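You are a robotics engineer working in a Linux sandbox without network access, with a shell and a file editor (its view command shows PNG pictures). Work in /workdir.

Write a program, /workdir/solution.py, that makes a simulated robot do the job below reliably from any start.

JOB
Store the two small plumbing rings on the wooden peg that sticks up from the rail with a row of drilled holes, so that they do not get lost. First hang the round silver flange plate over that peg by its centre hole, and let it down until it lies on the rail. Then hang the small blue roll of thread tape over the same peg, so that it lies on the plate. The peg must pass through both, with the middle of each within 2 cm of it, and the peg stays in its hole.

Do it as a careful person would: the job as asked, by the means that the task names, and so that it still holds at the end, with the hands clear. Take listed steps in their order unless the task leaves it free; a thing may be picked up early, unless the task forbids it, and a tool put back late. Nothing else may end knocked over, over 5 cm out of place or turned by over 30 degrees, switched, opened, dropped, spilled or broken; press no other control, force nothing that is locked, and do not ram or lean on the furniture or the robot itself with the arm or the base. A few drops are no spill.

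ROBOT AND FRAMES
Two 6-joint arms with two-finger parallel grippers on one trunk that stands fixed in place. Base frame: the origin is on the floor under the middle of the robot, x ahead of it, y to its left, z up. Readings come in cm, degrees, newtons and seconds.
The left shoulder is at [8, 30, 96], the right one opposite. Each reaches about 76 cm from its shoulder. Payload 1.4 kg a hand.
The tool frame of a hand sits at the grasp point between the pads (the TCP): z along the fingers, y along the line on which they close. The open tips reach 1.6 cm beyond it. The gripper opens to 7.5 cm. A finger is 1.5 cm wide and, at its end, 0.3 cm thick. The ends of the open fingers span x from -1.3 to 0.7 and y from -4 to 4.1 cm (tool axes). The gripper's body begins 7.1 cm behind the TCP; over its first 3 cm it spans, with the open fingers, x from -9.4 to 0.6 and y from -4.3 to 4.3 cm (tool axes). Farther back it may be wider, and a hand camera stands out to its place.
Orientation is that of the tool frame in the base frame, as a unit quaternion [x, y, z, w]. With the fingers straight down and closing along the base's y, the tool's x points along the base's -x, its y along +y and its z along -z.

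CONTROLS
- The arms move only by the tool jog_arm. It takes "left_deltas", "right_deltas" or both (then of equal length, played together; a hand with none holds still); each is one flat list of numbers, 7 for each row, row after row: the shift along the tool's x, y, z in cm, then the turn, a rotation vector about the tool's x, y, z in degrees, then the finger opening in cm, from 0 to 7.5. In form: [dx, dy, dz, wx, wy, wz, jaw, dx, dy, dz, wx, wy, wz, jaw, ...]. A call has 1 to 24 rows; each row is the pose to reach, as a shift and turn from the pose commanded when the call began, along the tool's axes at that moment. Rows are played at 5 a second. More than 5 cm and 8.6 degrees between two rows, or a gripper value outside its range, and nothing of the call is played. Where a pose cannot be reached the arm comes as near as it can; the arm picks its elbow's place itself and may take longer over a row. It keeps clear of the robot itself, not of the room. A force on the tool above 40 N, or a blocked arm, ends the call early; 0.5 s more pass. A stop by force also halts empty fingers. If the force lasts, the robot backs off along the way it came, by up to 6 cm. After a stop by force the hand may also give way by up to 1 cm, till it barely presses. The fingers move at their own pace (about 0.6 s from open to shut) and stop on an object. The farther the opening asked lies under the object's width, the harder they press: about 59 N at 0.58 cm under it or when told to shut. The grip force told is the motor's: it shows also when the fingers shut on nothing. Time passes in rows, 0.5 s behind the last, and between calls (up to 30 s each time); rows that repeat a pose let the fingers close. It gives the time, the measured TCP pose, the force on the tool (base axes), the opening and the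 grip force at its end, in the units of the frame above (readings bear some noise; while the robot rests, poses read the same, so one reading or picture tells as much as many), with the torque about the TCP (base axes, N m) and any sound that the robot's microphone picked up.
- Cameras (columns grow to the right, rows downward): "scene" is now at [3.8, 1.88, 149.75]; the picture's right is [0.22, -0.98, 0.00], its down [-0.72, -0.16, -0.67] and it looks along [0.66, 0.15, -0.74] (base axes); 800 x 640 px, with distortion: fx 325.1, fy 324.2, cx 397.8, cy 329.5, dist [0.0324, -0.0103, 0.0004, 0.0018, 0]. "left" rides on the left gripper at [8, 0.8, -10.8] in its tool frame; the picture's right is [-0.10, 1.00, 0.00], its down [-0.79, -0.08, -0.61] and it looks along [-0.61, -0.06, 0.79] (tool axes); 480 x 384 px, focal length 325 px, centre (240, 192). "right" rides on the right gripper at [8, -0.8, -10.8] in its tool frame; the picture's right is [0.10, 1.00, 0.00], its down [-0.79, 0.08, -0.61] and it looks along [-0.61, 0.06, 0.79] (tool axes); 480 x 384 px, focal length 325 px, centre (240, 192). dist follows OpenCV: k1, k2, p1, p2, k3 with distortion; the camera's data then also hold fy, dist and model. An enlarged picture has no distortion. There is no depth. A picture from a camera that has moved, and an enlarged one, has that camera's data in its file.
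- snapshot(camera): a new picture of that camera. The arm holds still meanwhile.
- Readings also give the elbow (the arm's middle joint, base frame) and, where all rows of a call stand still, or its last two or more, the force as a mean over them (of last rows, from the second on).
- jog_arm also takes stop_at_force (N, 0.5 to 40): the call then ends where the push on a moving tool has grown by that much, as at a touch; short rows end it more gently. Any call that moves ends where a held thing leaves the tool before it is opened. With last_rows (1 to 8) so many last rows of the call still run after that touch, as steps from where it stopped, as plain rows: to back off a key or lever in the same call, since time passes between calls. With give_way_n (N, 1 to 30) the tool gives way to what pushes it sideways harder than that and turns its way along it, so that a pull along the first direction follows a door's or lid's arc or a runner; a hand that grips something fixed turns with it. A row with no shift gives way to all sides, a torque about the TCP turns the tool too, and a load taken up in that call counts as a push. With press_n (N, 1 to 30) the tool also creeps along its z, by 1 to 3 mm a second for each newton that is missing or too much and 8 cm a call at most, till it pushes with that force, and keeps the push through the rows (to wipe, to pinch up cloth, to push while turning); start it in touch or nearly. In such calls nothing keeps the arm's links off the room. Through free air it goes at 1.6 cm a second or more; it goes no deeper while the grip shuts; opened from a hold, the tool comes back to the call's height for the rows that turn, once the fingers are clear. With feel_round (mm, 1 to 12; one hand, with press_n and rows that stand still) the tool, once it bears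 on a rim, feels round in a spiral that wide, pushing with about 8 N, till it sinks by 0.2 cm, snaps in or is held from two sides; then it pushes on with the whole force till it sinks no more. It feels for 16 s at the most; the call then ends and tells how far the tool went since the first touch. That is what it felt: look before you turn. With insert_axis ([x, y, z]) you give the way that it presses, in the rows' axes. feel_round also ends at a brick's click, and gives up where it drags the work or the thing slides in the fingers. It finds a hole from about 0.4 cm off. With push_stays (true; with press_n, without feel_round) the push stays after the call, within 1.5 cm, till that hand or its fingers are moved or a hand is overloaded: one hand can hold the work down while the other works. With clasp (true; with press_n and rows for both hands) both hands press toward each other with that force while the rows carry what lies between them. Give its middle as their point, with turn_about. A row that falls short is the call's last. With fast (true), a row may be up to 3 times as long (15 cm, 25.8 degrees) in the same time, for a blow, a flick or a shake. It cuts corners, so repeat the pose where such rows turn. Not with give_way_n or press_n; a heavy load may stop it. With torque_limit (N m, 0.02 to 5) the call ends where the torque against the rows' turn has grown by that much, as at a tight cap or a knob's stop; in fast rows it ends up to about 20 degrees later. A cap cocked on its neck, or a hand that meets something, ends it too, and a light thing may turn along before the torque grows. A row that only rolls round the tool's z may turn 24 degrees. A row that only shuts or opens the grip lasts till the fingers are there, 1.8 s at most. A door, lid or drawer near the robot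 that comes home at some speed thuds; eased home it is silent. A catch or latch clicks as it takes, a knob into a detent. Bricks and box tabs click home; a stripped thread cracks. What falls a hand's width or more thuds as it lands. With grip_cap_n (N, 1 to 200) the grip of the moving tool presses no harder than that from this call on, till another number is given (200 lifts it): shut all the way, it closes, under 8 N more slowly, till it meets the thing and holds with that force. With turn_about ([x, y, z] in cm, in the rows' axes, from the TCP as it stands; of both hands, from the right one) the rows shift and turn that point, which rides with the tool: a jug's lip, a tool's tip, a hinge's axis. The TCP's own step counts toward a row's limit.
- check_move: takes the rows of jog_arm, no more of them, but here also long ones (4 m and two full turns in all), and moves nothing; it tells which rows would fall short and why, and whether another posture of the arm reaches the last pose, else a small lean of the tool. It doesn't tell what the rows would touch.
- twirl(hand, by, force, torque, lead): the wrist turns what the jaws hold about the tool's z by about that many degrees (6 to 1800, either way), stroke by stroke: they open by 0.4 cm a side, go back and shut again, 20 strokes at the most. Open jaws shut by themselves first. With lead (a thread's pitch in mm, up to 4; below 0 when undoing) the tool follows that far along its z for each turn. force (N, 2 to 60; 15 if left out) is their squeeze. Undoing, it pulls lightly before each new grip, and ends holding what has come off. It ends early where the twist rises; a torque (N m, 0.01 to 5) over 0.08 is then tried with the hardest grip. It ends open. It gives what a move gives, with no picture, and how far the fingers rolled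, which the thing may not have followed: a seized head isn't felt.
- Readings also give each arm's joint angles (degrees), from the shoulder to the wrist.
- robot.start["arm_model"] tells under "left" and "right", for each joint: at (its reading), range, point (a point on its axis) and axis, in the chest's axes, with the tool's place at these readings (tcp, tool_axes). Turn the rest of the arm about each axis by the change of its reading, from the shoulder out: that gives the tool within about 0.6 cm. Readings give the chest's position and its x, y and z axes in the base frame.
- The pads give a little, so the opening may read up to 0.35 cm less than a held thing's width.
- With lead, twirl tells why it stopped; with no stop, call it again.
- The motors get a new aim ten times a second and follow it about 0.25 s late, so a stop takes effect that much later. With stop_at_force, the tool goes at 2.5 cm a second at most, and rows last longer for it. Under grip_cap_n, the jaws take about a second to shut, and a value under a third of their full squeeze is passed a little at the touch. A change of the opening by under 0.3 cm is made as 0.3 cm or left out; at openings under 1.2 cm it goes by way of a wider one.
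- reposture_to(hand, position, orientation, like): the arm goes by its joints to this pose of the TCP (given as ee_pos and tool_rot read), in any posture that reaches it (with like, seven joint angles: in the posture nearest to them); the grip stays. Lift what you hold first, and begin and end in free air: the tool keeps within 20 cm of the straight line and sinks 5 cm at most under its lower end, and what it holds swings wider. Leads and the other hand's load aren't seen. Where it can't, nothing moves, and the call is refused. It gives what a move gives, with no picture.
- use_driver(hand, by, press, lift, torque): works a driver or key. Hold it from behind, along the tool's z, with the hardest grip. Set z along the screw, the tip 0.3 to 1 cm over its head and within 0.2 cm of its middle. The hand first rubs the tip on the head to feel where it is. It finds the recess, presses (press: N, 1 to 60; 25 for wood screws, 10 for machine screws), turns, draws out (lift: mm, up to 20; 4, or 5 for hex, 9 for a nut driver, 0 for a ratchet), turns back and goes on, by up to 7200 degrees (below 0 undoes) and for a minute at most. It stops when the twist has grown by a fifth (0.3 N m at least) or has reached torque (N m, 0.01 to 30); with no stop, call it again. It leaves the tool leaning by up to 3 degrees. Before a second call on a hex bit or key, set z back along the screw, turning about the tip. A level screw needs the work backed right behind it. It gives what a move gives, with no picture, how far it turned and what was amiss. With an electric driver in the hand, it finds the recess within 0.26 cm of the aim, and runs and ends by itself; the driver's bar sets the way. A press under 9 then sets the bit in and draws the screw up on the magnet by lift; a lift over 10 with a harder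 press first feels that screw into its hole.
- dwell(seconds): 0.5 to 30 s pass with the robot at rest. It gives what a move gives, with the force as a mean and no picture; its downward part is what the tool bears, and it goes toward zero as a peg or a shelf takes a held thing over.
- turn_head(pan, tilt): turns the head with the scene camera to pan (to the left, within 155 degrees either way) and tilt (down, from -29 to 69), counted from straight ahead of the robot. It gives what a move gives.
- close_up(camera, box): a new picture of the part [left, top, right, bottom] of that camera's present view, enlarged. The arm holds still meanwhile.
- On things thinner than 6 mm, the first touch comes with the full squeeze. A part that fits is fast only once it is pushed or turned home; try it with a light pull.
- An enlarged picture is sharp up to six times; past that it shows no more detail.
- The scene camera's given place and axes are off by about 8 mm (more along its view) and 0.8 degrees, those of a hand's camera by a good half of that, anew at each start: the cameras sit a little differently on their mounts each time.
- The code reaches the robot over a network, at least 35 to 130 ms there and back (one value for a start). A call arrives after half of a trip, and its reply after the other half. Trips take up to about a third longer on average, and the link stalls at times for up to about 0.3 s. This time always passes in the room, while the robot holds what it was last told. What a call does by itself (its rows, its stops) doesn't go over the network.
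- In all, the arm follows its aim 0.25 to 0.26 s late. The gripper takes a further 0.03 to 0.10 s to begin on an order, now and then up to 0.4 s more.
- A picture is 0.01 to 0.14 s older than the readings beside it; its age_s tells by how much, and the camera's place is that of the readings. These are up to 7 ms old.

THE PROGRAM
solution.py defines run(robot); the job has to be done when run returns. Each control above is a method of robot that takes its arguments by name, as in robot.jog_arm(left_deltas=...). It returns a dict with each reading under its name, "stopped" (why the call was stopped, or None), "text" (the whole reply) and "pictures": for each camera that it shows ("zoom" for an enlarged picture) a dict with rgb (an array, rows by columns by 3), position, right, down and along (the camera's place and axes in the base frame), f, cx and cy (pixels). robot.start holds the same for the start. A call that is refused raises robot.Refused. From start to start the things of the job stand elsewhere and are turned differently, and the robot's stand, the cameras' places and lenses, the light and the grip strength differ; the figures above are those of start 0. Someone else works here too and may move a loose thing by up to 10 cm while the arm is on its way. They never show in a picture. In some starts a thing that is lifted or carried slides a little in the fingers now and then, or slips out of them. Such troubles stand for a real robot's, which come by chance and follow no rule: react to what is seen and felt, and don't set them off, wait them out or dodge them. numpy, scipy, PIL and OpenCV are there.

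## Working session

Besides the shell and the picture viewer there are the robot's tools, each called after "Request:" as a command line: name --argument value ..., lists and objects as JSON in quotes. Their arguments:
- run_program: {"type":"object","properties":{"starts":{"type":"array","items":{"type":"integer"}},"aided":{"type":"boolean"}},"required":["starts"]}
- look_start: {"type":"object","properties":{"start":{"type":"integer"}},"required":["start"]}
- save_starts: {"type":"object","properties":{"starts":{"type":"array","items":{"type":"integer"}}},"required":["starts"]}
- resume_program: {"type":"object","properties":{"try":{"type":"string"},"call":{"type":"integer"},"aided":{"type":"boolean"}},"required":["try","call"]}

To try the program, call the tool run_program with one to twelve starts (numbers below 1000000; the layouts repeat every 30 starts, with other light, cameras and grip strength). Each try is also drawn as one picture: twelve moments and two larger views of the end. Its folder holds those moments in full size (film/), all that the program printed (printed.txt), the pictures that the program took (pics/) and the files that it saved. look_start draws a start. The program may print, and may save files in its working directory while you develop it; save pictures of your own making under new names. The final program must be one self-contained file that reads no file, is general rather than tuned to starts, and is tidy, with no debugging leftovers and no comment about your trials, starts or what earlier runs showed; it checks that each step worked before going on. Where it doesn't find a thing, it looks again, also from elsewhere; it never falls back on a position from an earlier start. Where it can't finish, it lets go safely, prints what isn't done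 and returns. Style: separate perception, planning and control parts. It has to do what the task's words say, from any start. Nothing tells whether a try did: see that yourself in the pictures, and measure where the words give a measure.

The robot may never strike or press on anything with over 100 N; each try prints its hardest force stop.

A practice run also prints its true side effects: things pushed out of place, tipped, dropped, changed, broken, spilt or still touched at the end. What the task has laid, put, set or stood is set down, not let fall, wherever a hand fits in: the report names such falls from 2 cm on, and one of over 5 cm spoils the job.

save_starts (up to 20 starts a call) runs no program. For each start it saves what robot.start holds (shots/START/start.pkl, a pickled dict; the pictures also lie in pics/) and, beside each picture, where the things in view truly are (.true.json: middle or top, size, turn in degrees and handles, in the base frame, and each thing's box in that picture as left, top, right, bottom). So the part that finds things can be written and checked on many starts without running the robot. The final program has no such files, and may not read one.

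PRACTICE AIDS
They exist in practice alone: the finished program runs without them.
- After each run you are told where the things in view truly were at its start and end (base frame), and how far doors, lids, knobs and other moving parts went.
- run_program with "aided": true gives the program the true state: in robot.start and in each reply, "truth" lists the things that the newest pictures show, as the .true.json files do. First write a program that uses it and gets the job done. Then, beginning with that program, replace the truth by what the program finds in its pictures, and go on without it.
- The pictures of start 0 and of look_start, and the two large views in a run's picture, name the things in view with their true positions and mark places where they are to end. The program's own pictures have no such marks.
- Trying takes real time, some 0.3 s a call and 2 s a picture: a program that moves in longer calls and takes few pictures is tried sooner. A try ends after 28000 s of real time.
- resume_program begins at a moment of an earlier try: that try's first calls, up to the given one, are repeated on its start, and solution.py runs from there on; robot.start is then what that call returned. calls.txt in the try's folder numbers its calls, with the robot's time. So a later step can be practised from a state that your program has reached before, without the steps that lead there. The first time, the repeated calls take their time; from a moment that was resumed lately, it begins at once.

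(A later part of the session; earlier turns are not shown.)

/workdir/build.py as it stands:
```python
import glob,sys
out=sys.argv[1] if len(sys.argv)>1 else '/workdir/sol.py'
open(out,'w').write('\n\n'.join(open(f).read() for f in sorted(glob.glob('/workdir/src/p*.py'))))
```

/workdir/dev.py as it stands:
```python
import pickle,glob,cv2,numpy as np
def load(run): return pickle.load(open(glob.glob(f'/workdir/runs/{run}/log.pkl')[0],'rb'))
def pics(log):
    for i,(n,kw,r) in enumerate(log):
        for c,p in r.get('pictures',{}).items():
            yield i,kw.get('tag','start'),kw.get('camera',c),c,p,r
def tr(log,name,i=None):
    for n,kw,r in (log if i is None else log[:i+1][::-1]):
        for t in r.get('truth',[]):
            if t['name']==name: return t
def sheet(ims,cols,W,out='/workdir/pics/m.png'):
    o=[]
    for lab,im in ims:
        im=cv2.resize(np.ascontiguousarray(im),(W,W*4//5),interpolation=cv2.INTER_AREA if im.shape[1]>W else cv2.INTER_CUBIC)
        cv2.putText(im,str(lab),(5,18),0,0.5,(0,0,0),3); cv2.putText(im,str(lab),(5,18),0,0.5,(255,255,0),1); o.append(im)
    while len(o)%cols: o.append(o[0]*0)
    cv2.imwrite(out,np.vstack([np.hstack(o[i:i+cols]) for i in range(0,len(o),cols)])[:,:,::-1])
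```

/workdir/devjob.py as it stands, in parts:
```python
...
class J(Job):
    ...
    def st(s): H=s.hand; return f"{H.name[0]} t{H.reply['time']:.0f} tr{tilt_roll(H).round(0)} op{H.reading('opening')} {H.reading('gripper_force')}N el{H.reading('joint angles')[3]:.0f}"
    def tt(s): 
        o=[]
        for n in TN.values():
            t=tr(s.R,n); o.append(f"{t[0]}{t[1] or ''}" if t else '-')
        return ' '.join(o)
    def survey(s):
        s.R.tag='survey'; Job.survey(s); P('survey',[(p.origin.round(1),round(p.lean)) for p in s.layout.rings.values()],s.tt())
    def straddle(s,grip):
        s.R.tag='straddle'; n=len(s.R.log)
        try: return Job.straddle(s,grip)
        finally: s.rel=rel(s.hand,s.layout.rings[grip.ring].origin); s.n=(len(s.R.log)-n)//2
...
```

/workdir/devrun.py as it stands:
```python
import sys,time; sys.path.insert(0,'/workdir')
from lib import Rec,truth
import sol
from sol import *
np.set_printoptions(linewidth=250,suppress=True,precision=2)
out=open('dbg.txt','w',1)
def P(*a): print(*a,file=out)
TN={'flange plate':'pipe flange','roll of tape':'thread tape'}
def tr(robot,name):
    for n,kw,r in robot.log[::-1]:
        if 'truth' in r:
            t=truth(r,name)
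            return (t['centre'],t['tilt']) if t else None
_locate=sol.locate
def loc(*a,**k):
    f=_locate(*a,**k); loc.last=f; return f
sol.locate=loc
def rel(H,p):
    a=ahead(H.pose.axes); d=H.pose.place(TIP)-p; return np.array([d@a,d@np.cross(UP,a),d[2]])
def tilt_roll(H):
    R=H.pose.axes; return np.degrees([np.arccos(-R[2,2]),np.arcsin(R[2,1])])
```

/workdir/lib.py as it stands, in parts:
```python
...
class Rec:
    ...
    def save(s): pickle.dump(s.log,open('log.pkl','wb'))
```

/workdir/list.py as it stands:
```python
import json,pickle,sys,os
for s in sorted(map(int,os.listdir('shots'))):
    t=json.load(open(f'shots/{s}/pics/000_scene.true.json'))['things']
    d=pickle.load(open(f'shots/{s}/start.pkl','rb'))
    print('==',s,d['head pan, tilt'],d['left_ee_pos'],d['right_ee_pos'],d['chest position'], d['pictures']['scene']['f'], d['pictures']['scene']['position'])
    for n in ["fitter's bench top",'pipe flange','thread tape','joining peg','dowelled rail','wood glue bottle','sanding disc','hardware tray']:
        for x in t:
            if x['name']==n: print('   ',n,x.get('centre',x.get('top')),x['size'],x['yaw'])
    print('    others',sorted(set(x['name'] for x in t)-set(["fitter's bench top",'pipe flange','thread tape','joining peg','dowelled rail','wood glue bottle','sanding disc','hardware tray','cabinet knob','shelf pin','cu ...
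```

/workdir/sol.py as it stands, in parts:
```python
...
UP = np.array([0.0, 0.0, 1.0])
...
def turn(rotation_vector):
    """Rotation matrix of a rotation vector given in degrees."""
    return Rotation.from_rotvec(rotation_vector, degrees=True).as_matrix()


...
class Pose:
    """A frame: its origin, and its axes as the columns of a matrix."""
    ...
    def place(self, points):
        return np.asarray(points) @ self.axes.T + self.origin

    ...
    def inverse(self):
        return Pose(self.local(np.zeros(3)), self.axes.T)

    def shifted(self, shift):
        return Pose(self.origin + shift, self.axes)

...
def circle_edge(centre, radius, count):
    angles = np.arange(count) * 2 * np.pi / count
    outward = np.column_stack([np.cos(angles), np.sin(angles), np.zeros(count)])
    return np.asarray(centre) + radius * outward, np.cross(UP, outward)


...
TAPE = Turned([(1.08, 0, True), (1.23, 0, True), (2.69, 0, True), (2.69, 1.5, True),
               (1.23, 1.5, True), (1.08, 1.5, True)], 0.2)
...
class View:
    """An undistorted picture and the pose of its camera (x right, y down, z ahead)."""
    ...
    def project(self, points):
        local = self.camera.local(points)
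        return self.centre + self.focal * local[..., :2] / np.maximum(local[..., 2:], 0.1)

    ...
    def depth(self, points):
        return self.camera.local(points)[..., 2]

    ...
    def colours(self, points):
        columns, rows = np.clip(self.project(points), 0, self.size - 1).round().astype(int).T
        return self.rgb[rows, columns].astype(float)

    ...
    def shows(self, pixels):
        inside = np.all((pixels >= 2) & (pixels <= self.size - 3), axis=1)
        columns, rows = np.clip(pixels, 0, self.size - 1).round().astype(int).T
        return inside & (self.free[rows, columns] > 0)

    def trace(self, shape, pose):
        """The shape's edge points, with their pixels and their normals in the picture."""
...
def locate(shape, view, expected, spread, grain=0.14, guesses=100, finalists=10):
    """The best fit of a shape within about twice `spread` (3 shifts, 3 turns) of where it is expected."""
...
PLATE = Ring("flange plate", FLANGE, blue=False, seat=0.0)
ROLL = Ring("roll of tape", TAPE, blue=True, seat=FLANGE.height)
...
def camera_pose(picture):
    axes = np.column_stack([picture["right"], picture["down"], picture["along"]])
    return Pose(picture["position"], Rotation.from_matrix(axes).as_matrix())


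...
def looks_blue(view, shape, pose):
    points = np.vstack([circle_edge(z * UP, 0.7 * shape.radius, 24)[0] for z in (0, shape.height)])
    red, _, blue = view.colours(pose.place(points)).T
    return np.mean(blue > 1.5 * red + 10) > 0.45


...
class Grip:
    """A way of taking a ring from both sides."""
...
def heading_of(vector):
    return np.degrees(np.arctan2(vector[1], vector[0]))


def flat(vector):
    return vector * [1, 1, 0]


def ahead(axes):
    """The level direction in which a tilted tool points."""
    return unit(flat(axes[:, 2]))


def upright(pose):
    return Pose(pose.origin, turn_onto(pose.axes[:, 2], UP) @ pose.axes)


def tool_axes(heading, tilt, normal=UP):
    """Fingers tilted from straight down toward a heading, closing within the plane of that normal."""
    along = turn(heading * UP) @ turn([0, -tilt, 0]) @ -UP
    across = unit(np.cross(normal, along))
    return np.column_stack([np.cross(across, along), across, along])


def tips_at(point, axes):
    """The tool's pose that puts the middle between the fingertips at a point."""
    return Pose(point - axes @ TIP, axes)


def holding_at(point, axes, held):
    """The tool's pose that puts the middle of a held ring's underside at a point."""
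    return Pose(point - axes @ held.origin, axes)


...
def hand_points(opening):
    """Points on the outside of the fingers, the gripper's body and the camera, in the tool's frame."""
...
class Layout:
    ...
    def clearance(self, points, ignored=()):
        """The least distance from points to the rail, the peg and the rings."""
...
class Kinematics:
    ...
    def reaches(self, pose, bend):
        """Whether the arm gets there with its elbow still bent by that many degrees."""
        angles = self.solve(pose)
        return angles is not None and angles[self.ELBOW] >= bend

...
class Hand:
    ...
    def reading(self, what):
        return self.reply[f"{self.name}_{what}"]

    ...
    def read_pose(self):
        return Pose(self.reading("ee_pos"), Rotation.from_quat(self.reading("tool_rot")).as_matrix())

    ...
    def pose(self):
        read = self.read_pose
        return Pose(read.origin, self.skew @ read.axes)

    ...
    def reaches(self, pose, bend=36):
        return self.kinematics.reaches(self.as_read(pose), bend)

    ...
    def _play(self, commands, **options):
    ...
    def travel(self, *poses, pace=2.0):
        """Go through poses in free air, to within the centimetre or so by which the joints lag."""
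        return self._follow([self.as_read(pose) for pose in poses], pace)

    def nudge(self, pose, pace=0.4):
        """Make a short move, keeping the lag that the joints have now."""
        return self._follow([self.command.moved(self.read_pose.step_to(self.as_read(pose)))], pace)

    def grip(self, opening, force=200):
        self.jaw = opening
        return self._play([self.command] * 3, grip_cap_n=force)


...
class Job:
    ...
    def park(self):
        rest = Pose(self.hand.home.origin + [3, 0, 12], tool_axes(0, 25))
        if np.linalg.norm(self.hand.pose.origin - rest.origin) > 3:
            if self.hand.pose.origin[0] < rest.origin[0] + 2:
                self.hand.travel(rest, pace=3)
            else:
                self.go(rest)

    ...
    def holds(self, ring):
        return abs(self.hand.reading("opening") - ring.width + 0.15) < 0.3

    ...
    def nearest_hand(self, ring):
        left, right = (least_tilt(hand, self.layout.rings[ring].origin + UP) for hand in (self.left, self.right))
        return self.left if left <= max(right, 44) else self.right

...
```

View /workdir/pics/m.png

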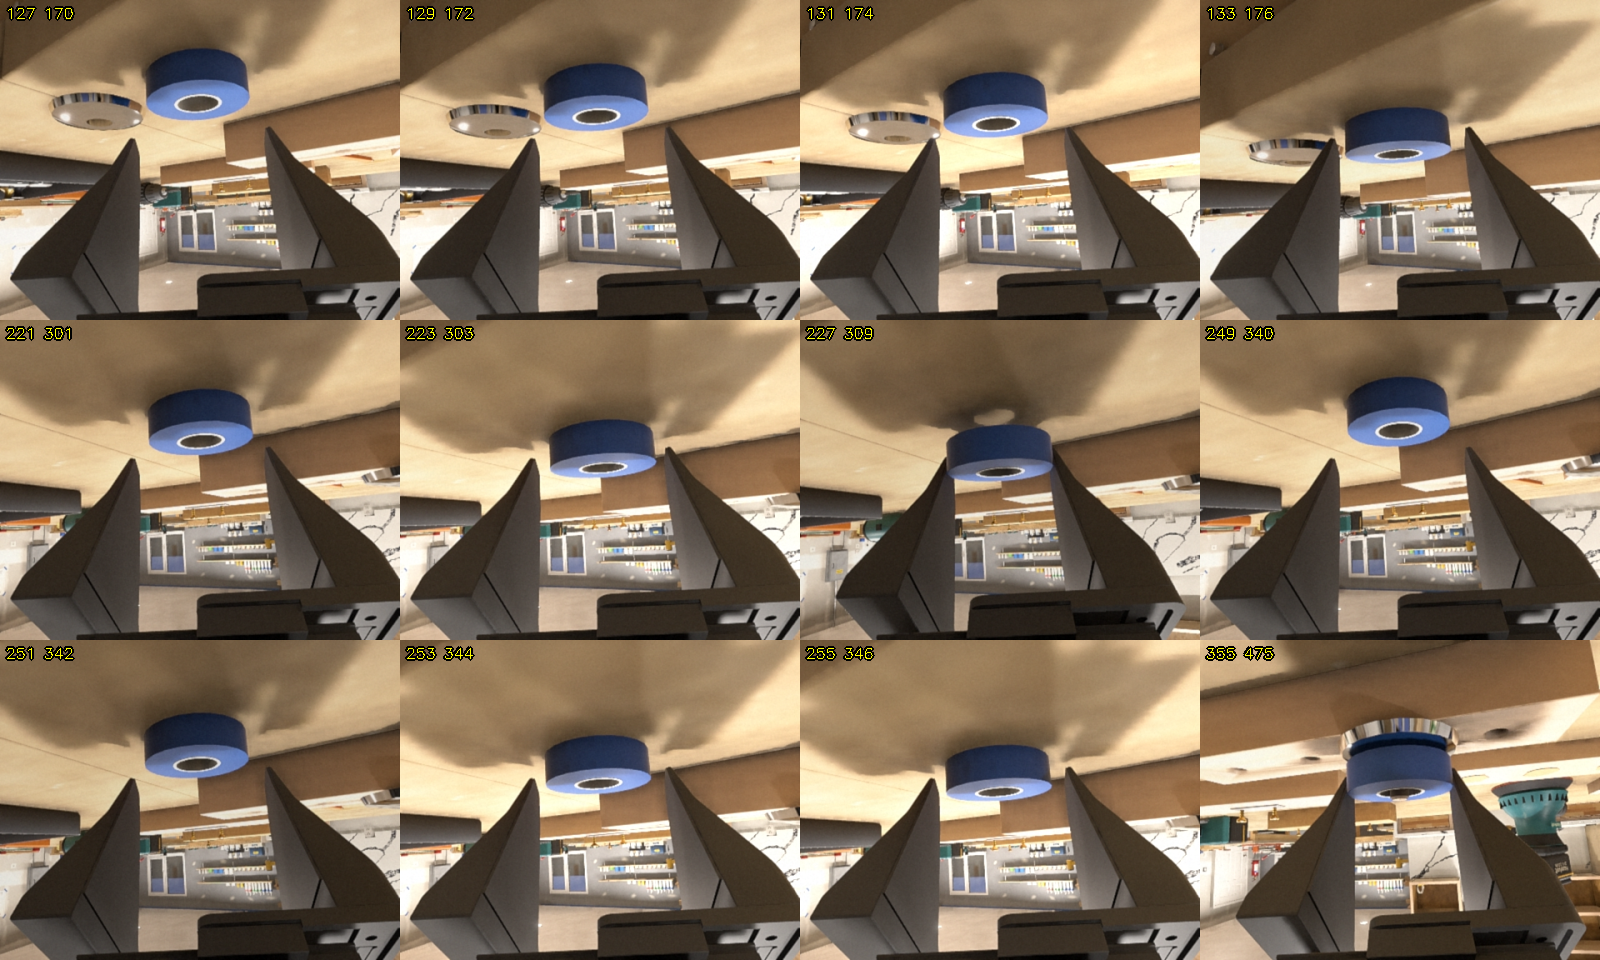

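```bash
cd /workdir; head -24 runs/023_start48/dbg.txt | cut -c1-200; python - <<'E'
import sys; sys.path.insert(0,'/workdir')
from dev import *
log=load('023_start48')
ims=[];t=0;k=0
for i,(n,kw,r) in enumerate(log):
    t=r.get('time',t)
    if n=='jog_arm' and kw.get('grip_cap_n')==7:
        k+=1
        h='left' if 'left_deltas' in kw else 'right'
        a=log[i+1][2]
        if k<16: print(i,h,round(t),r[h+'_ee_pos'],r[h+'_opening'],r[h+'_gripper_force'],r[h+'_wrist_force'],'|',a[h+'_ee_pos'],a[h+'_opening'],(a['stopped'] or '')[:18])
        j=i
        while log[j][0]!='snapshot': j-=1
        if k in(1,2,3,5,8,12,20,30): ims.append((f'{j} {t:.0f}',log[j][2]['pictures'][h]['rgb'][::-1,::-1]))
sheet(ims,4,400)
E
```

```text
survey [(array([60.1, -5.6, 90.8]), 0), (array([58.5,  5. , 90.9]), 0)] [60.0, -5.0, 90.5] [58.7, 5.6, 90.7]
SETBACK the roll of tape is not where it was l t25 tr[49. -0.] op6.9 0.0N el86 [60.0, -5.0, 90.5] [58.7, 5.6, 90.7]
survey [(array([60.1, -5.6, 90.8]), 0), (array([58.5,  5. , 90.9]), 0)] [60.0, -5.0, 90.5] [58.7, 5.6, 90.7]
SETBACK the roll of tape is not where it was l t55 tr[50. -0.] op6.9 0.1N el86 [60.0, -5.0, 90.5] [58.7, 5.6, 90.7]
survey [(array([60. , -5.6, 90.8]), 0), (array([58.5,  5. , 90.9]), 0)] [60.0, -5.0, 90.5] [58.7, 5.6, 90.7]
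SETBACK the roll of tape is not where it was l t86 tr[50. -0.] op6.9 0.0N el86 [60.0, -5.0, 90.5] [58.7, 5.6, 90.7]
survey [(array([60. , -5.6, 90.8]), 0), (array([58.5,  5.1, 90.9]), 0)] [60.0, -5.0, 90.5] [58.7, 5.6, 90.7]
seize roll 15 4 [0.17 0.   0.72] [0.19 0.   0.63] l t120 tr[49.  0.] op5.22 12.5N el82
put [63.   2.4 90.8] l t130 tr[50.  0.] op6.92 0.2N el62 [60.0, -5.0, 90.5] [63.3, 3.0, 90.7]
SETBACK the flange plate is not where it was l t135 tr[45. -0.] op7.5 0.2N el49 [59.0, -14.8, 90.5] [63.3, 3.0, 90.7]
survey [(array([ 59.2, -15.5,  90.8]), 0), (array([63. ,  2.5, 91.1]), 0)] [59.0, -14.8, 90.5] [63.3, 3.0, 90.7]
SETBACK the roll of tape is not where it was l t166 tr[50.  0.] op6.9 0.3N el64 [59.0, -14.8, 90.5] [63.3, 3.0, 90.7]
survey [(array([ 59.2, -15.5,  90.8]), 0), (array([63.1,  2.5, 91.1]), 0)] [59.0, -14.8, 90.5] [63.3, 3.0, 90.7]
seize roll 15 5 [ 0.01 -0.16  0.44] [ 0.09 -0.02  0.25] l t204 tr[49. -0.] op5.22 11.8N el59
put [62.2 -2.5 90.8] l t217 tr[49.  0.] op6.9 0.1N el52 [59.0, -14.8, 90.5] [62.7, -1.9, 90.7]
seize flan 7 7 [0.19 0.02 0.24] FAIL r t252 tr[36.  0.] op7.5 0.0N el63
seize flan 7 5 [0.17 0.04 0.24] FAIL r t274 tr[39.  0.] op7.5 0.0N el68
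seize flan 7 7 [ 0.1  -0.07  0.34] FAIL r t298 tr[38.  0.] op7.47 0.0N el68
seize flan 7 5 [ 0.16 -0.15  0.47] FAIL r t319 tr[37.  0.] op7.5 0.1N el67
seize flan 7 5 [ 0.1  -0.01  0.53] FAIL r t341 tr[37.  0.] op7.47 0.2N el68
SETBACK the flange plate does not stay in the fingers r t341 tr[37.  0.] op7.47 0.2N el68 [57.5, -14.8, 90.5] [62.7, -1.9, 90.7]
survey [(array([ 57.6, -15.5,  90.8]), 0), (array([62.6, -2.4, 91.1]), 0)] [57.5, -14.8, 90.5] [62.7, -1.9, 90.7]
seize roll 15 6 [0.05 0.07 0.18] [0.26 0.01 0.15] l t376 tr[50. -0.] op5.22 12.9N el48
put [61.6 -3.5 90.8] l t389 tr[50.  1.] op6.92 0.0N el58 [57.5, -14.8, 90.5] [62.0, -2.7, 90.7]
161 right 248 [58.84, -15.0, 90.79] 6.05 5.0 [3.8, 0.3, 2.3] | [58.04, -15.2, 91.56] 5.04 stopped in row 6 (
177 right 270 [58.51, -14.85, 90.98] 5.68 10.4 [0.9, -0.4, 3.5] | [58.03, -15.05, 91.4] 4.9 stopped in row 5 (
197 right 295 [58.29, -14.92, 90.88] 5.75 9.5 [2.1, 0.5, 4.2] | [58.02, -15.02, 91.35] 5.2 stopped in row 6 (
213 right 315 [58.0, -14.92, 90.77] 6.03 4.5 [-1.2, -1.1, 2.8] | [57.76, -15.01, 91.49] 5.04 stopped in row 7 (
229 right 337 [57.8, -15.08, 90.77] 6.03 4.6 [1.8, 0.5, 6.2] | [57.66, -15.06, 91.47] 4.99 stopped in row 6 (
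279 right 413 [57.34, -14.89, 90.79] 6.05 6.4 [1.9, 0.6, 5.3] | [57.61, -14.9, 91.52] 5.08 stopped in row 6 (
299 right 437 [57.39, -14.97, 90.78] 6.05 4.7 [-3.2, -1.8, 2.8] | [57.19, -15.12, 91.49] 4.99 stopped in row 7 (
315 right 459 [57.41, -15.04, 90.75] 6.03 3.9 [1.5, 0.5, 3.1] | [57.18, -15.04, 91.46] 4.99 stopped in row 7 (
331 right 481 [57.36, -14.99, 90.89] 5.89 8.5 [1.7, 1.0, 4.6] | [57.07, -15.19, 91.46] 4.85 stopped in row 7 (
349 right 505 [57.18, -14.9, 91.27] 4.92 0.4 [1.9, -0.2, 4.7] | [56.92, -15.01, 93.92] 4.92 
377 right 550 [56.62, -14.97, 90.79] 6.05 6.4 [2.2, 0.2, 4.6] | [56.56, -15.03, 91.47] 4.99 stopped in row 7 (
397 right 575 [56.7, -14.97, 90.75] 6.05 6.9 [-2.3, -1.4, 2.8] | [56.48, -15.14, 91.48] 4.97 stopped in row 7 (
415 right 598 [56.85, -15.14, 90.75] 6.03 5.7 [1.3, 0.2, 4.2] | [56.58, -15.26, 91.52] 5.04 stopped in row 8 (
431 right 620 [56.65, -15.39, 90.82] 6.03 5.3 [-0.9, -0.3, 4.2] | [56.69, -15.39, 91.68] 5.04 stopped in row 7 (
449 right 644 [57.64, -14.98, 91.45] 5.06 0.1 [-0.5, -0.1, -0.3] | [58.22, -14.86, 95.55] 5.06 
```

View /workdir/pics/m.png

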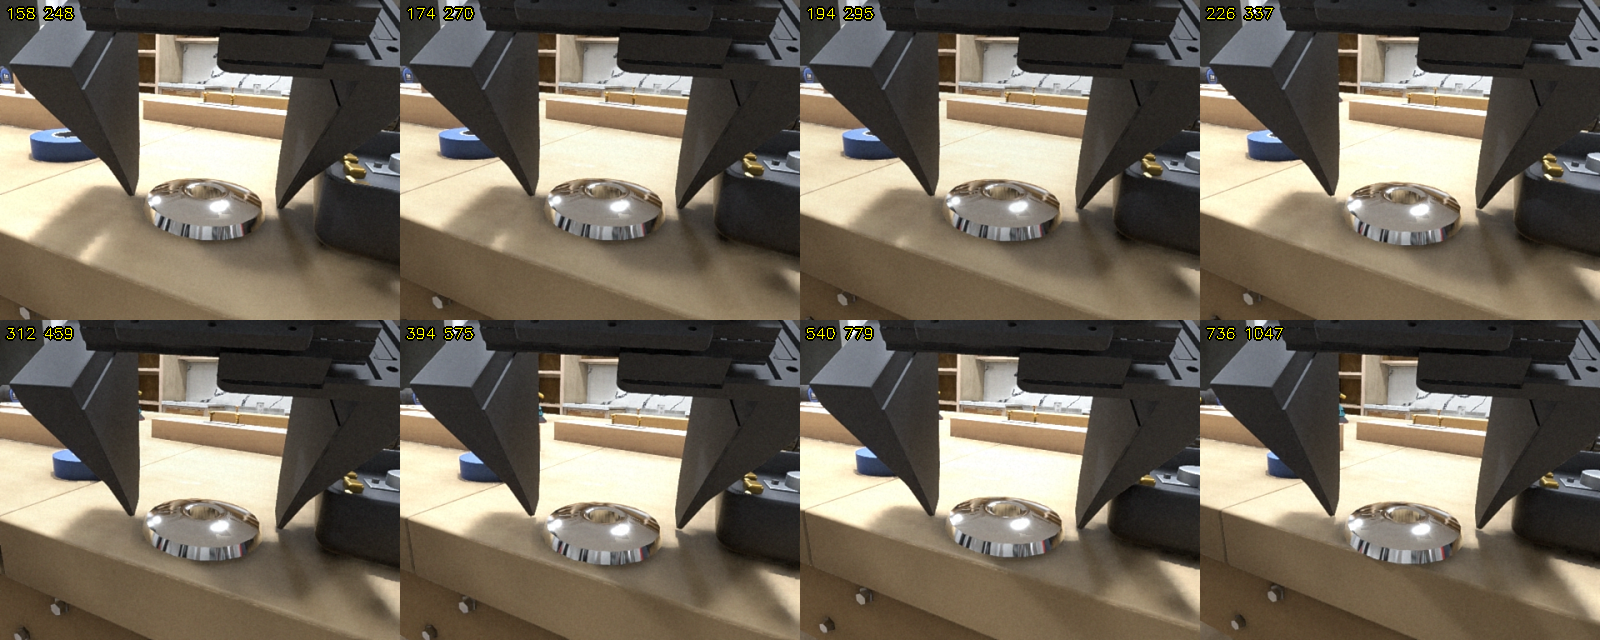

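```bash
cd /workdir; cat > t16.py <<'E'
from dev import *
from sol import *
import glob,sys
# colour statistics of the tape / flange as seen by the hand cameras, using a fit from the truth
for run in ['023_start34','023_start48']:
    log=load(run); out={'t':[],'f':[]}; k=0
    for i,(n,kw,r) in enumerate(log):
        if n!='snapshot' or kw['camera']=='scene': continue
        k+=1
        if k%6: continue
        p=r['pictures'][kw['camera']]; v=View(p,camera_pose(p))
        for key,name,ring in (('t','thread tape',ROLL),('f','pipe flange',PLATE)):
            t=[x for x in r.get('truth',[]) if x['name']==name]
            if not t: continue
            e=Pose(np.array(t[0]['centre'])-[0,0,ring.shape.height/2])
            if v.depth(e.origin)>20 or not v.shows(v.project(e.origin)[None])[0]: continue
            f=locate(ring.shape,v,e,[1.2]*3+[3,3,.1])
            if f.support<0.55 or f.points<50: continue
            pts=np.vstack([circle_edge(z*UP,.7*ring.shape.radius,24)[0] for z in (0,ring.shape.height)])
            red,_,blue=v.colours(f.pose.place(pts)).T
            out[key].append((np.mean(blue>1.5*red+10),np.median((blue+5)/(red+5)),np.mean(blue>1.2*red)))
    for key in out:
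        a=np.array(out[key]); print(run,key,len(a),np.percentile(a,[0,5,50,95,100],axis=0).T.round(2).tolist())
E
python t16.py; python - <<'E'
import sys; sys.path.insert(0,'/workdir')
from dev import *
log=load('023_start48'); print(tr(log,'pipe flange')); print(log[0][2]['arm_model']['left']['range'])
E
ls runs | tr '\n' ' '
```

```text
023_start34 t 14 [[0.42, 0.51, 0.68, 0.96, 1.0], [1.54, 1.57, 1.77, 1.89, 1.94], [0.88, 0.89, 0.97, 1.0, 1.0]]
023_start34 f 11 [[0.0, 0.0, 0.0, 0.03, 0.04], [0.73, 0.73, 0.74, 0.76, 0.77], [0.0, 0.0, 0.04, 0.14, 0.17]]
023_start48 t 7 [[0.77, 0.77, 0.96, 0.98, 0.98], [1.64, 1.66, 1.74, 1.86, 1.86], [1.0, 1.0, 1.0, 1.0, 1.0]]
023_start48 f 34 [[0.0, 0.0, 0.0, 0.0, 0.02], [0.83, 0.86, 0.89, 0.9, 0.91], [0.0, 0.0, 0.0, 0.01, 0.06]]
{'name': 'pipe flange', 'centre': [60.0, -5.0, 90.5], 'size': [6.2, 6.2, 0.9], 'yaw': 0.0, 'tilt': 0, 'foot_top_z': [90.0, 90.9]}
[[-148.0, 173.0], [-88.0, 118.0], [0.0, 0.0], [2.0, 175.0], [-88.0, 88.0], [2.0, 178.0], [-118.0, 118.0]]
003_start0 004_start0 005_start0 006_start0 007_start0 008_start0 009_start0 010_start31 010_start32 010_start33 010_start34 010_start39 010_start40 010_start45 010_start47 010_start48 010_start51 011_start31 011_start45 012_start45 013_start33 014_start33 015_start32 016_start32 017_start35 018_start35 019_start35 019_start48 020_start35 020_start37 020_start41 020_start42 020_start43 021_start42 022_start41 023_start34 023_start48 
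```

```bash
cd /workdir; sed -i 's/return np.mean(blue > 1.5 \* red + 10) > 0.45/return np.mean(blue > 1.2 * red + 2) > 0.55/' src/p4_find.py; python build.py; python - <<'E'
import sys; sys.path.insert(0,'/workdir')
from dev import *
from sol import *
log=load('023_start48')
ims=[];t=0
for i,(n,kw,r) in enumerate(log):
    t=r.get('time',t)
    if n=='snapshot' and (17<t<26 or 54<t<56 or 84<t<87 or 164<t<167):
        p=r['pictures']['left'];v=View(p,camera_pose(p))
        e=Pose(np.array(tr(log,'thread tape',i)['centre'])-[0,0,.75])
        f=locate(TAPE,v,e,[1.2]*3+[3,3,.1]); im=p['rgb'].copy()
        for u in v.trace(TAPE,f.pose)[1]: cv2.circle(im,tuple(int(x) for x in u.round()),0,(255,0,0),-1)
        ims.append((f'{i} {t:.0f} {f.support:.2f} {f.points} {looks_blue(v,TAPE,f.pose)}',im[::-1,::-1]))
print(len(ims)); sheet(ims[:8],4,400)
E
```

```text
8
```

View /workdir/pics/m.png

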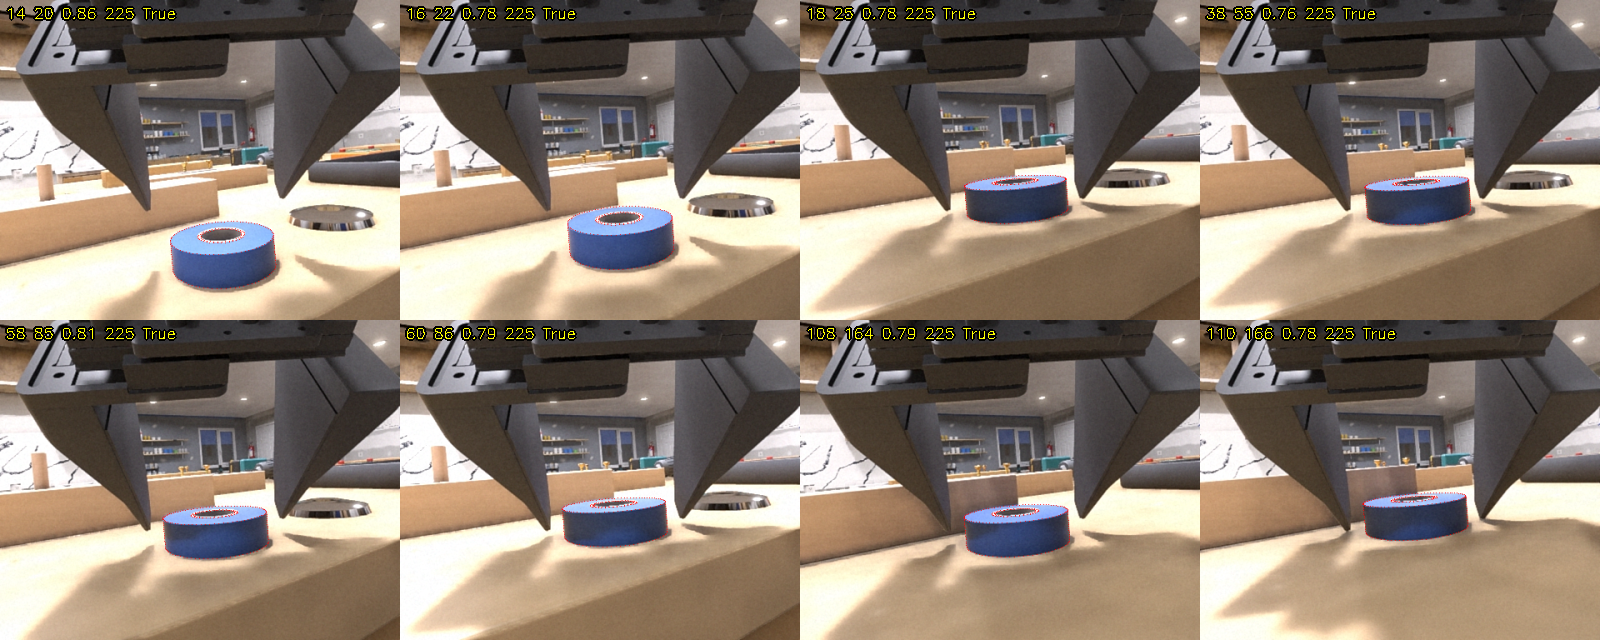

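```bash
cd /workdir; cat > exp_grip.py <<'E'
from devjob import *
import json,os
def run(robot,N=36,draw_params=None):
    robot=Rec(robot); res=open('res.jsonl','w',1)
    rng=np.random.default_rng(int(abs(robot.start['left_ee_pos'][0]*1e4+robot.start['right_ee_pos'][1]*1e2)))
    j=J(robot); j.V=False
    def keep():
        for n,kw,r in robot.log[:-40]: r.pop('pictures',None)
    try:
        j.survey(); home=None; k=0; errs=0
        while k<N and errs<8:
            keep()
            try:
                L=j.layout
                j.use(j.nearest_hand(PLATE)); H=j.hand
                q=draw_params(rng)
                g=Grip(PLATE,0.3,q['cap'],q['press'],q['tilt'])
                radial=heading_of(L.rings[PLATE].origin-H.kinematics.shoulder)
                def pg(hand,layout,grip):
                    lying=layout.rings[PLATE]; pt=lying.place(.3*UP); pts=hand_points(7.5); opts=[]
                    for off in range(-45,46,5):
                        for tilt in range(26,51,2):
                            pose=tips_at(pt,tool_axes(radial+off,tilt))
                            if layout.clearance(pose.place(pts),[PLATE])>0.6: opts.append((abs(off-q['hoff'])/5+abs(tilt-q['tilt'])/2,pose))
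                    for _,pose in sorted(opts,key=lambda o:o[0]):
                        if hand.reaches(pose,38) and hand.reaches(pose.shifted(2*UP),32): return pose.axes@turn([0,0,q['roll']])
                sol.plan_grasp=pg
                axes=j.straddle(g); lying=L.rings[PLATE]; a=ahead(axes)
                if home is None: home=lying.origin+[0.5,0,0]
                press=q['press']*(UP+q['draw']*a)
                H.nudge(tips_at(lying.place(.3*UP)+q['fa']*a-press,axes))
                H.grip(PLATE.width+.45)
                z0=H.read_pose.origin[2]; F=H.reading('wrist_force')[2]
                H.jaw=q['jaw']; H._play([H.command]*q['rows'],grip_cap_n=q['cap'])
                o=dict(q,hand=H.name,head=heading_of(axes[:,2]),tr=tilt_roll(H).tolist(),op=H.reading('opening'),gf=H.reading('gripper_force'),dz=H.read_pose.origin[2]-z0,F=F,rel=rel(H,lying.origin).tolist(),c=tr(robot,'pipe flange')[0])
                closed=j.holds(PLATE); j.held=H.pose.inverse()@lying
                back=flat(home-lying.origin); back=back/max(1,np.linalg.norm(back)/1.0)
                if q.get('relax') and closed:
                    H.nudge(H.pose.shifted(q['relax']*press),pace=0.3)
                    press=press*(1-q['relax']); o['op2']=H.reading('opening')
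                H.nudge(H.pose.shifted(2.0*UP+press),pace=q['pace'])
                o['lift']=bool(closed and j.holds(PLATE)); o['carry']=False
                if o['lift']:
                    o['gf2']=H.reading('gripper_force')
                    p=H.pose; side=np.array([0,4.,0])
                    H.travel(p.shifted(-side),p.shifted(back),pace=1.2)
                    o['carry']=bool(j.holds(PLATE))
                    if o['carry']:
                        for _ in range(3):
                            H.nudge(holding_at(np.r_[home[:2],lying.origin[2]-.3],H.pose.axes,j.held))
                            if H.pose.place(j.held.origin)[2]<lying.origin[2]+.3: break
                    L.rings[PLATE]=upright(H.pose@j.held); L.rings[PLATE].origin[2]=lying.origin[2]
                    H.grip(7.5)
                else:
                    H.grip(7.5)
                    if np.linalg.norm(flat(home-lying.origin))>1.5:
                        axes=j.straddle(g); lying=L.rings[PLATE]
                        H.nudge(tips_at(lying.place(-.3*UP),axes)); H.grip(6.6); H.grip(5,5)
                        d=flat(home-lying.origin); H.nudge(H.pose.shifted(d)); H.grip(7.5); L.rings[PLATE]=lying.shifted(d)
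                H.nudge(H.pose.shifted(2.5*UP))
                print(json.dumps(o),file=res); k+=1
            except Setback as e:
                errs+=1; P('SETBACK',e,j.st(),j.tt()); j.hand.grip(7.5); j.survey()
                if PLATE not in j.layout.rings: break
                if home is not None and np.linalg.norm(flat(home-j.layout.rings[PLATE].origin))>4: home=None
        j.park()
    finally: keep(); robot.save()
def wide(rng):
    c=lambda *a: a[rng.integers(len(a))]
    return dict(hoff=c(-25,-15,-5,5,15,25),tilt=c(28,34,40,46),fa=c(-.5,0.,0.,.5),press=c(.7,1.5,3.),draw=c(0.,.3),cap=c(3,4,5,7,10),
                jaw=c(0.,4.96),rows=c(3,6),pace=c(.15,.3,.8),roll=c(-2.5,0.,0.,2.5))
E
cat > solution.py <<'E'
import sys; sys.path.insert(0,'/workdir')
import exp_grip
def run(robot): exp_grip.run(robot,40,exp_grip.wide)
E
python list.py 2>/dev/null | head -32
```

```text
== 0 [12.6, 47.7] [39.71, 30.14, 88.52] [39.95, -29.93, 88.52] [-0.02, 0.0, 96.0] 325.1 [  3.8    1.88 149.75]
    fitter's bench top [93.0, 5.0, 90.0] [196.0, 86.0] 90.0
    pipe flange [55.0, 5.0, 90.5] [6.2, 6.2, 0.9] 0.0
    thread tape [64.5, 5.8, 90.7] [5.4, 5.4, 1.5] -92.0
    joining peg [65.0, 23.5, 93.7] [1.0, 1.0, 5.0] 0.0
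    dowelled rail [65.0, 21.0, 91.7] [22.0, 5.0, 3.4] 90.0
    wood glue bottle [58.0, 47.0, 98.4] [5.2, 5.2, 16.8] 60.0
    sanding disc [55.5, 32.0, 90.1] [12.5, 12.5, 0.2] 0.0
    hardware tray [61.0, -25.0, 91.5] [30.0, 17.0, 3.0] 90.0
    others []
== 1 [21.5, 38.0] [39.71, 29.97, 88.48] [39.81, -29.72, 88.43] [0.0, -0.02, 96.01] 415.9 [  4.2    3.46 151.29]
    fitter's bench top [98.0, 5.0, 90.0] [196.0, 86.0] 90.0
    pipe flange [60.0, 5.0, 90.5] [6.2, 6.2, 0.9] 0.0
    thread tape [57.2, 12.4, 90.7] [5.4, 5.4, 1.5] -89.0
    joining peg [70.0, 23.5, 93.7] [1.0, 1.0, 5.0] 0.0
    dowelled rail [70.0, 21.0, 91.7] [22.0, 5.0, 3.4] 90.0
    wood glue bottle [63.0, 47.0, 98.4] [5.2, 5.2, 16.8] 60.0
    sanding disc [60.5, 32.0, 90.1] [12.5, 12.5, 0.2] 0.0
    hardware tray [66.0, -25.0, 91.5] [30.0, 17.0, 3.0] 90.0
    others []
== 2 [20.3, 45.0] [39.72, 30.02, 88.49] [39.57, -30.06, 88.44] [-0.01, -0.0, 96.01] 348.5 [  3.72   3.07 150.17]
    fitter's bench top [98.0, 5.0, 90.0] [196.0, 86.0] 90.0
    pipe flange [60.0, 5.0, 90.5] [6.2, 6.2, 0.9] 0.0
    thread tape [57.7, 20.9, 90.7] [5.4, 5.4, 1.5] 95.0
    joining peg [70.0, 23.5, 93.7] [1.0, 1.0, 5.0] 0.0
    wood glue bottle [63.0, 47.0, 98.4] [5.2, 5.2, 16.8] 60.0
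    sanding disc [60.5, 32.0, 90.1] [12.5, 12.5, 0.2] 0.0
    hardware tray [66.0, -25.0, 91.5] [30.0, 17.0, 3.0] 90.0
    others []
== 3 [10.9, 47.1] [39.95, 30.29, 88.7] [39.85, -29.99, 88.57] [0.0, -0.0, 96.0] 397.6 [  3.92   1.64 149.85]
    fitter's bench top [98.0, 0.0, 90.0] [196.0, 86.0] 90.0
    pipe flange [60.0, 0.0, 90.5] [6.2, 6.2, 0.9] 0.0
```

Request:
run_program --starts '[34,48,35,37]' --aided true

```text
start 34: the program ran to its end; ended at 1541 s after 1084 calls; force stops 0; side effects: none; picture: runs/024_start34/film.png
truly, at the start (base frame, cm): pipe flange middle [55.0, 0.0, 90.5], turned 0.0 degrees; fitter's bench top top [93.0, 0.0, 90.0], turned 90.0 degrees; thread tape middle [50.7, 11.8, 90.7], turned 128.0 degrees; sanding disc middle [55.5, 27.0, 90.1], turned 0.0 degrees; shelf pin middle [55.0, -25.0, 90.8], turned 178.0 degrees; cabinet knob middle [57.3, -37.0, 91.7], turned 65.0 degrees; hardware tray middle [61.0, -30.0, 91.5], turned 90.0 degrees; wood glue bottle middle [58.0, 42.0, 98.4], turned 60.0 degrees; shelf pin middle [59.3, -17.4, 90.8], turned -163.0 degrees; cabinet knob middle [61.8, -37.4, 91.7], turned 93.0 degrees; cup hinge middle [62.4, -30.4, 91.1], turned -171.0 degrees; cup hinge middle [62.5, -22.3, 91.1], turned -177.0 degrees; shelf pin middle [63.3, -17.5, 90.8], turned -171.0 degrees; cabinet knob middle [65.8, -37.3, 91.7], turned 95.0 degrees; joining peg middle [65.0, 18.5, 93.7], turned 0.0 degrees; dowelled rail middle [65.0, 16.0, 91.7], turned 90.0 degrees
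truly, at the end (base frame, cm): pipe flange middle [53.2, 1.3, 90.5], turned 33.0 degrees; fitter's bench top top [93.0, 0.0, 90.0], turned 90.0 degrees; thread tape middle [50.7, 11.8, 90.7], turned 128.0 degrees; shelf pin middle [55.0, -25.0, 90.8], turned 178.0 degrees; sanding disc middle [55.5, 27.0, 90.1], turned 0.0 degrees; cabinet knob middle [57.3, -37.0, 91.7], turned 65.0 degrees; hardware tray middle [61.0, -30.0, 91.5], turned 90.0 degrees; shelf pin middle [59.3, -17.4, 90.8], turned -163.0 degrees; cabinet knob middle [61.8, -37.4, 91.7], turned 93.0 degrees; cup hinge middle [62.4, -30.4, 91.1], turned -171.0 degrees; cup hinge middle [62.5, -22.3, 91.1], turned -177.0 degrees; joining peg middle [65.0, 18.5, 93.7], turned 0.0 degrees; shelf pin middle [63.3, -17.5, 90.8], turned -171.0 degrees; dowelled rail middle [65.0, 16.0, 91.7], turned 90.0 degrees; cabinet knob middle [65.8, -37.3, 91.7], turned 95.0 degrees; shelf pin middle [66.7, -17.4, 90.8], turned -165.0 degrees
truly, parts that move: hinge stile screw slides from 0 (shut) to 14 (open) mm: 0 at the start, 0 to 0 on the way, 0 at the end

start 48: the program ran to its end; ended at 1971 s after 1163 calls; force stops 0; side effects: none; picture: runs/024_start48/film.png
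truly, at the start (base frame, cm): pipe flange middle [60.0, -5.0, 90.5], turned 0.0 degrees; fitter's bench top top [98.0, -5.0, 90.0], turned 90.0 degrees; thread tape middle [58.7, 5.6, 90.7], turned 44.0 degrees; shelf pin middle [60.0, -30.0, 90.8], turned 178.0 degrees; sanding disc middle [60.5, 22.0, 90.1], turned 0.0 degrees; wood glue bottle middle [63.0, 37.0, 98.4], turned 60.0 degrees; shelf pin middle [64.3, -22.4, 90.8], turned -163.0 degrees; hardware tray middle [66.0, -35.0, 91.5], turned 90.0 degrees; cup hinge middle [67.5, -27.3, 91.1], turned -177.0 degrees; cup hinge middle [67.4, -35.4, 91.1], turned -171.0 degrees; shelf pin middle [68.3, -22.5, 90.8], turned -171.0 degrees; shelf pin middle [71.7, -22.4, 90.8], turned -165.0 degrees; cabinet knob middle [70.8, -42.3, 91.7], turned 95.0 degrees; joining peg middle [70.0, 13.5, 93.7], turned 0.0 degrees; dowelled rail middle [70.0, 11.0, 91.7], turned 90.0 degrees; cabinet knob middle [71.2, -46.8, 91.7], turned 110.0 degrees
truly, at the end (base frame, cm): pipe flange middle [56.8, -8.8, 90.5], turned -67.0 degrees; fitter's bench top top [98.0, -5.0, 90.0], turned 90.0 degrees; thread tape middle [58.7, 5.6, 90.7], turned 44.0 degrees; shelf pin middle [60.0, -30.0, 90.8], turned 178.0 degrees; wood glue bottle middle [63.0, 37.0, 98.4], turned 60.0 degrees; sanding disc middle [60.5, 22.0, 90.1], turned 0.0 degrees; shelf pin middle [64.3, -22.4, 90.8], turned -163.0 degrees; cabinet knob middle [62.3, -42.0, 91.7], turned 65.0 degrees; hardware tray middle [66.0, -35.0, 91.5], turned 90.0 degrees; cabinet knob middle [61.7, -46.8, 91.7], turned 70.0 degrees; cup hinge middle [67.5, -27.3, 91.1], turned -177.0 degrees; cup hinge middle [67.4, -35.4, 91.1], turned -171.0 degrees; shelf pin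 middle [68.3, -22.5, 90.8], turned -171.0 degrees; sanding disc middle [63.0, 51.0, 90.1], turned 0.0 degrees; cabinet knob middle [66.4, -47.1, 91.7], turned 84.0 degrees; shelf pin middle [71.7, -22.4, 90.8], turned -165.0 degrees
truly, parts that move: hinge stile screw slides from 0 (shut) to 14 (open) mm: 0 at the start, 0 to 0 on the way, 0 at the end

start 35: the program ran to its end; ended at 497 s after 346 calls; force stops 0; side effects: flange was dropped, not set down; picture: runs/024_start35/film.png
truly, at the start (base frame, cm): pipe flange middle [55.0, 0.0, 90.5], turned 0.0 degrees; fitter's bench top top [93.0, 0.0, 90.0], turned 90.0 degrees; thread tape middle [56.6, 14.8, 90.7], turned -112.0 degrees; sanding disc middle [55.5, 27.0, 90.1], turned 0.0 degrees; hardware tray middle [61.0, -30.0, 91.5], turned 90.0 degrees; wood glue bottle middle [58.0, 42.0, 98.4], turned 60.0 degrees; shelf pin middle [59.3, -17.4, 90.8], turned -163.0 degrees; cup hinge middle [62.4, -30.4, 91.1], turned -171.0 degrees; cup hinge middle [62.5, -22.3, 91.1], turned -177.0 degrees; shelf pin middle [63.3, -17.5, 90.8], turned -171.0 degrees; joining peg middle [65.0, 18.5, 93.7], turned 0.0 degrees; dowelled rail middle [65.0, 16.0, 91.7], turned 90.0 degrees; shelf pin middle [66.7, -17.4, 90.8], turned -165.0 degrees; drawer pull middle [68.0, -58.0, 90.5], turned 80.0 degrees; digital level button middle [72.5, 54.8, 95.0], slid to -0.0 (shut 0.0, open 0.4); filled rail middle [82.0, 30.0, 90.9], turned 86.0 degrees
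truly, at the end (base frame, cm): fitter's bench top top [93.0, 0.0, 90.0], turned 90.0 degrees; thread tape middle [56.9, 12.0, 90.7], turned -87.0 degrees; sanding disc middle [55.5, 27.0, 90.1], turned 0.0 degrees; hardware tray middle [61.0, -30.0, 91.5], turned 90.0 degrees; shelf pin middle [59.3, -17.4, 90.8], turned -163.0 degrees; cup hinge middle [62.4, -30.4, 91.1], turned -171.0 degrees; cup hinge middle [62.5, -22.3, 91.1], turned -177.0 degrees; joining peg middle [65.0, 18.5, 93.7], turned 0.0 degrees; shelf pin middle [63.3, -17.5, 90.8], turned -171.0 degrees; dowelled rail middle [65.0, 16.0, 91.7], turned 90.0 degrees; shelf pin middle [66.7, -17.4, 90.8], turned -165.0 degrees; sanding disc middle [58.0, 56.0, 90.1], turned 0.0 degrees; drawer pull middle [68.0, -58.0, 90.5], turned 80.0 degrees; filled rail middle [82.0, 30.0, 90.9], turned 86.0 degrees; screw box middle [55.0, -71.0, 93.1], turned 82.0 degrees; digital level middle [72.0, 62.0, 92.2], turned 92.0 degrees
truly, parts that move: digital level button slides from 0 (shut) to 4 (open) mm: -0 at the start, -0 to -0 on the way, -0 at the end; hinge stile screw slides from 0 (shut) to 14 (open) mm: 0 at the start, 0 to 0 on the way, 0 at the end; drill chuck turns from 0 (shut) to 360 (open) degrees: 0 at the start, 0 to 0 on the way, 0 at the end

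start 37: the program ran to its end; ended at 1222 s after 798 calls; force stops 0; side effects: none; picture: runs/024_start37/film.png
truly, at the start (base frame, cm): pipe flange middle [55.0, 0.0, 90.5], turned 0.0 degrees; fitter's bench top top [93.0, 0.0, 90.0], turned 90.0 degrees; thread tape middle [56.9, 14.3, 90.7], turned -169.0 degrees; shelf pin middle [55.0, -25.0, 90.8], turned 178.0 degrees; sanding disc middle [55.5, 27.0, 90.1], turned 0.0 degrees; cabinet knob middle [57.3, -37.0, 91.7], turned 65.0 degrees; hardware tray middle [61.0, -30.0, 91.5], turned 90.0 degrees; wood glue bottle middle [58.0, 42.0, 98.4], turned 60.0 degrees; shelf pin middle [59.3, -17.4, 90.8], turned -163.0 degrees; cabinet knob middle [61.8, -37.4, 91.7], turned 93.0 degrees; cup hinge middle [62.4, -30.4, 91.1], turned -171.0 degrees; cup hinge middle [62.5, -22.3, 91.1], turned -177.0 degrees; shelf pin middle [63.3, -17.5, 90.8], turned -171.0 degrees; cabinet knob middle [65.8, -37.3, 91.7], turned 95.0 degrees; joining peg middle [65.0, 18.5, 93.7], turned 0.0 degrees; dowelled rail middle [65.0, 16.0, 91.7], turned 90.0 degrees
truly, at the end (base frame, cm): pipe flange middle [52.5, -4.7, 90.5], turned -26.0 degrees; fitter's bench top top [93.0, 0.0, 90.0], turned 90.0 degrees; thread tape middle [56.9, 14.3, 90.7], turned -169.0 degrees; shelf pin middle [55.0, -25.0, 90.8], turned 178.0 degrees; sanding disc middle [55.5, 27.0, 90.1], turned 0.0 degrees; cabinet knob middle [57.3, -37.0, 91.7], turned 65.0 degrees; hardware tray middle [61.0, -30.0, 91.5], turned 90.0 degrees; shelf pin middle [59.3, -17.4, 90.8], turned -163.0 degrees; cabinet knob middle [61.8, -37.4, 91.7], turned 93.0 degrees; cup hinge middle [62.4, -30.4, 91.1], turned -171.0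 degrees; cup hinge middle [62.5, -22.3, 91.1], turned -177.0 degrees; joining peg middle [65.0, 18.5, 93.7], turned 0.0 degrees; shelf pin middle [63.3, -17.5, 90.8], turned -171.0 degrees; cabinet knob middle [65.8, -37.3, 91.7], turned 95.0 degrees; dowelled rail middle [65.0, 16.0, 91.7], turned 90.0 degrees; shelf pin middle [66.7, -17.4, 90.8], turned -165.0 degrees
truly, parts that move: hinge stile screw slides from 0 (shut) to 14 (open) mm: 0 at the start, 0 to 0 on the way, 0 at the end
```

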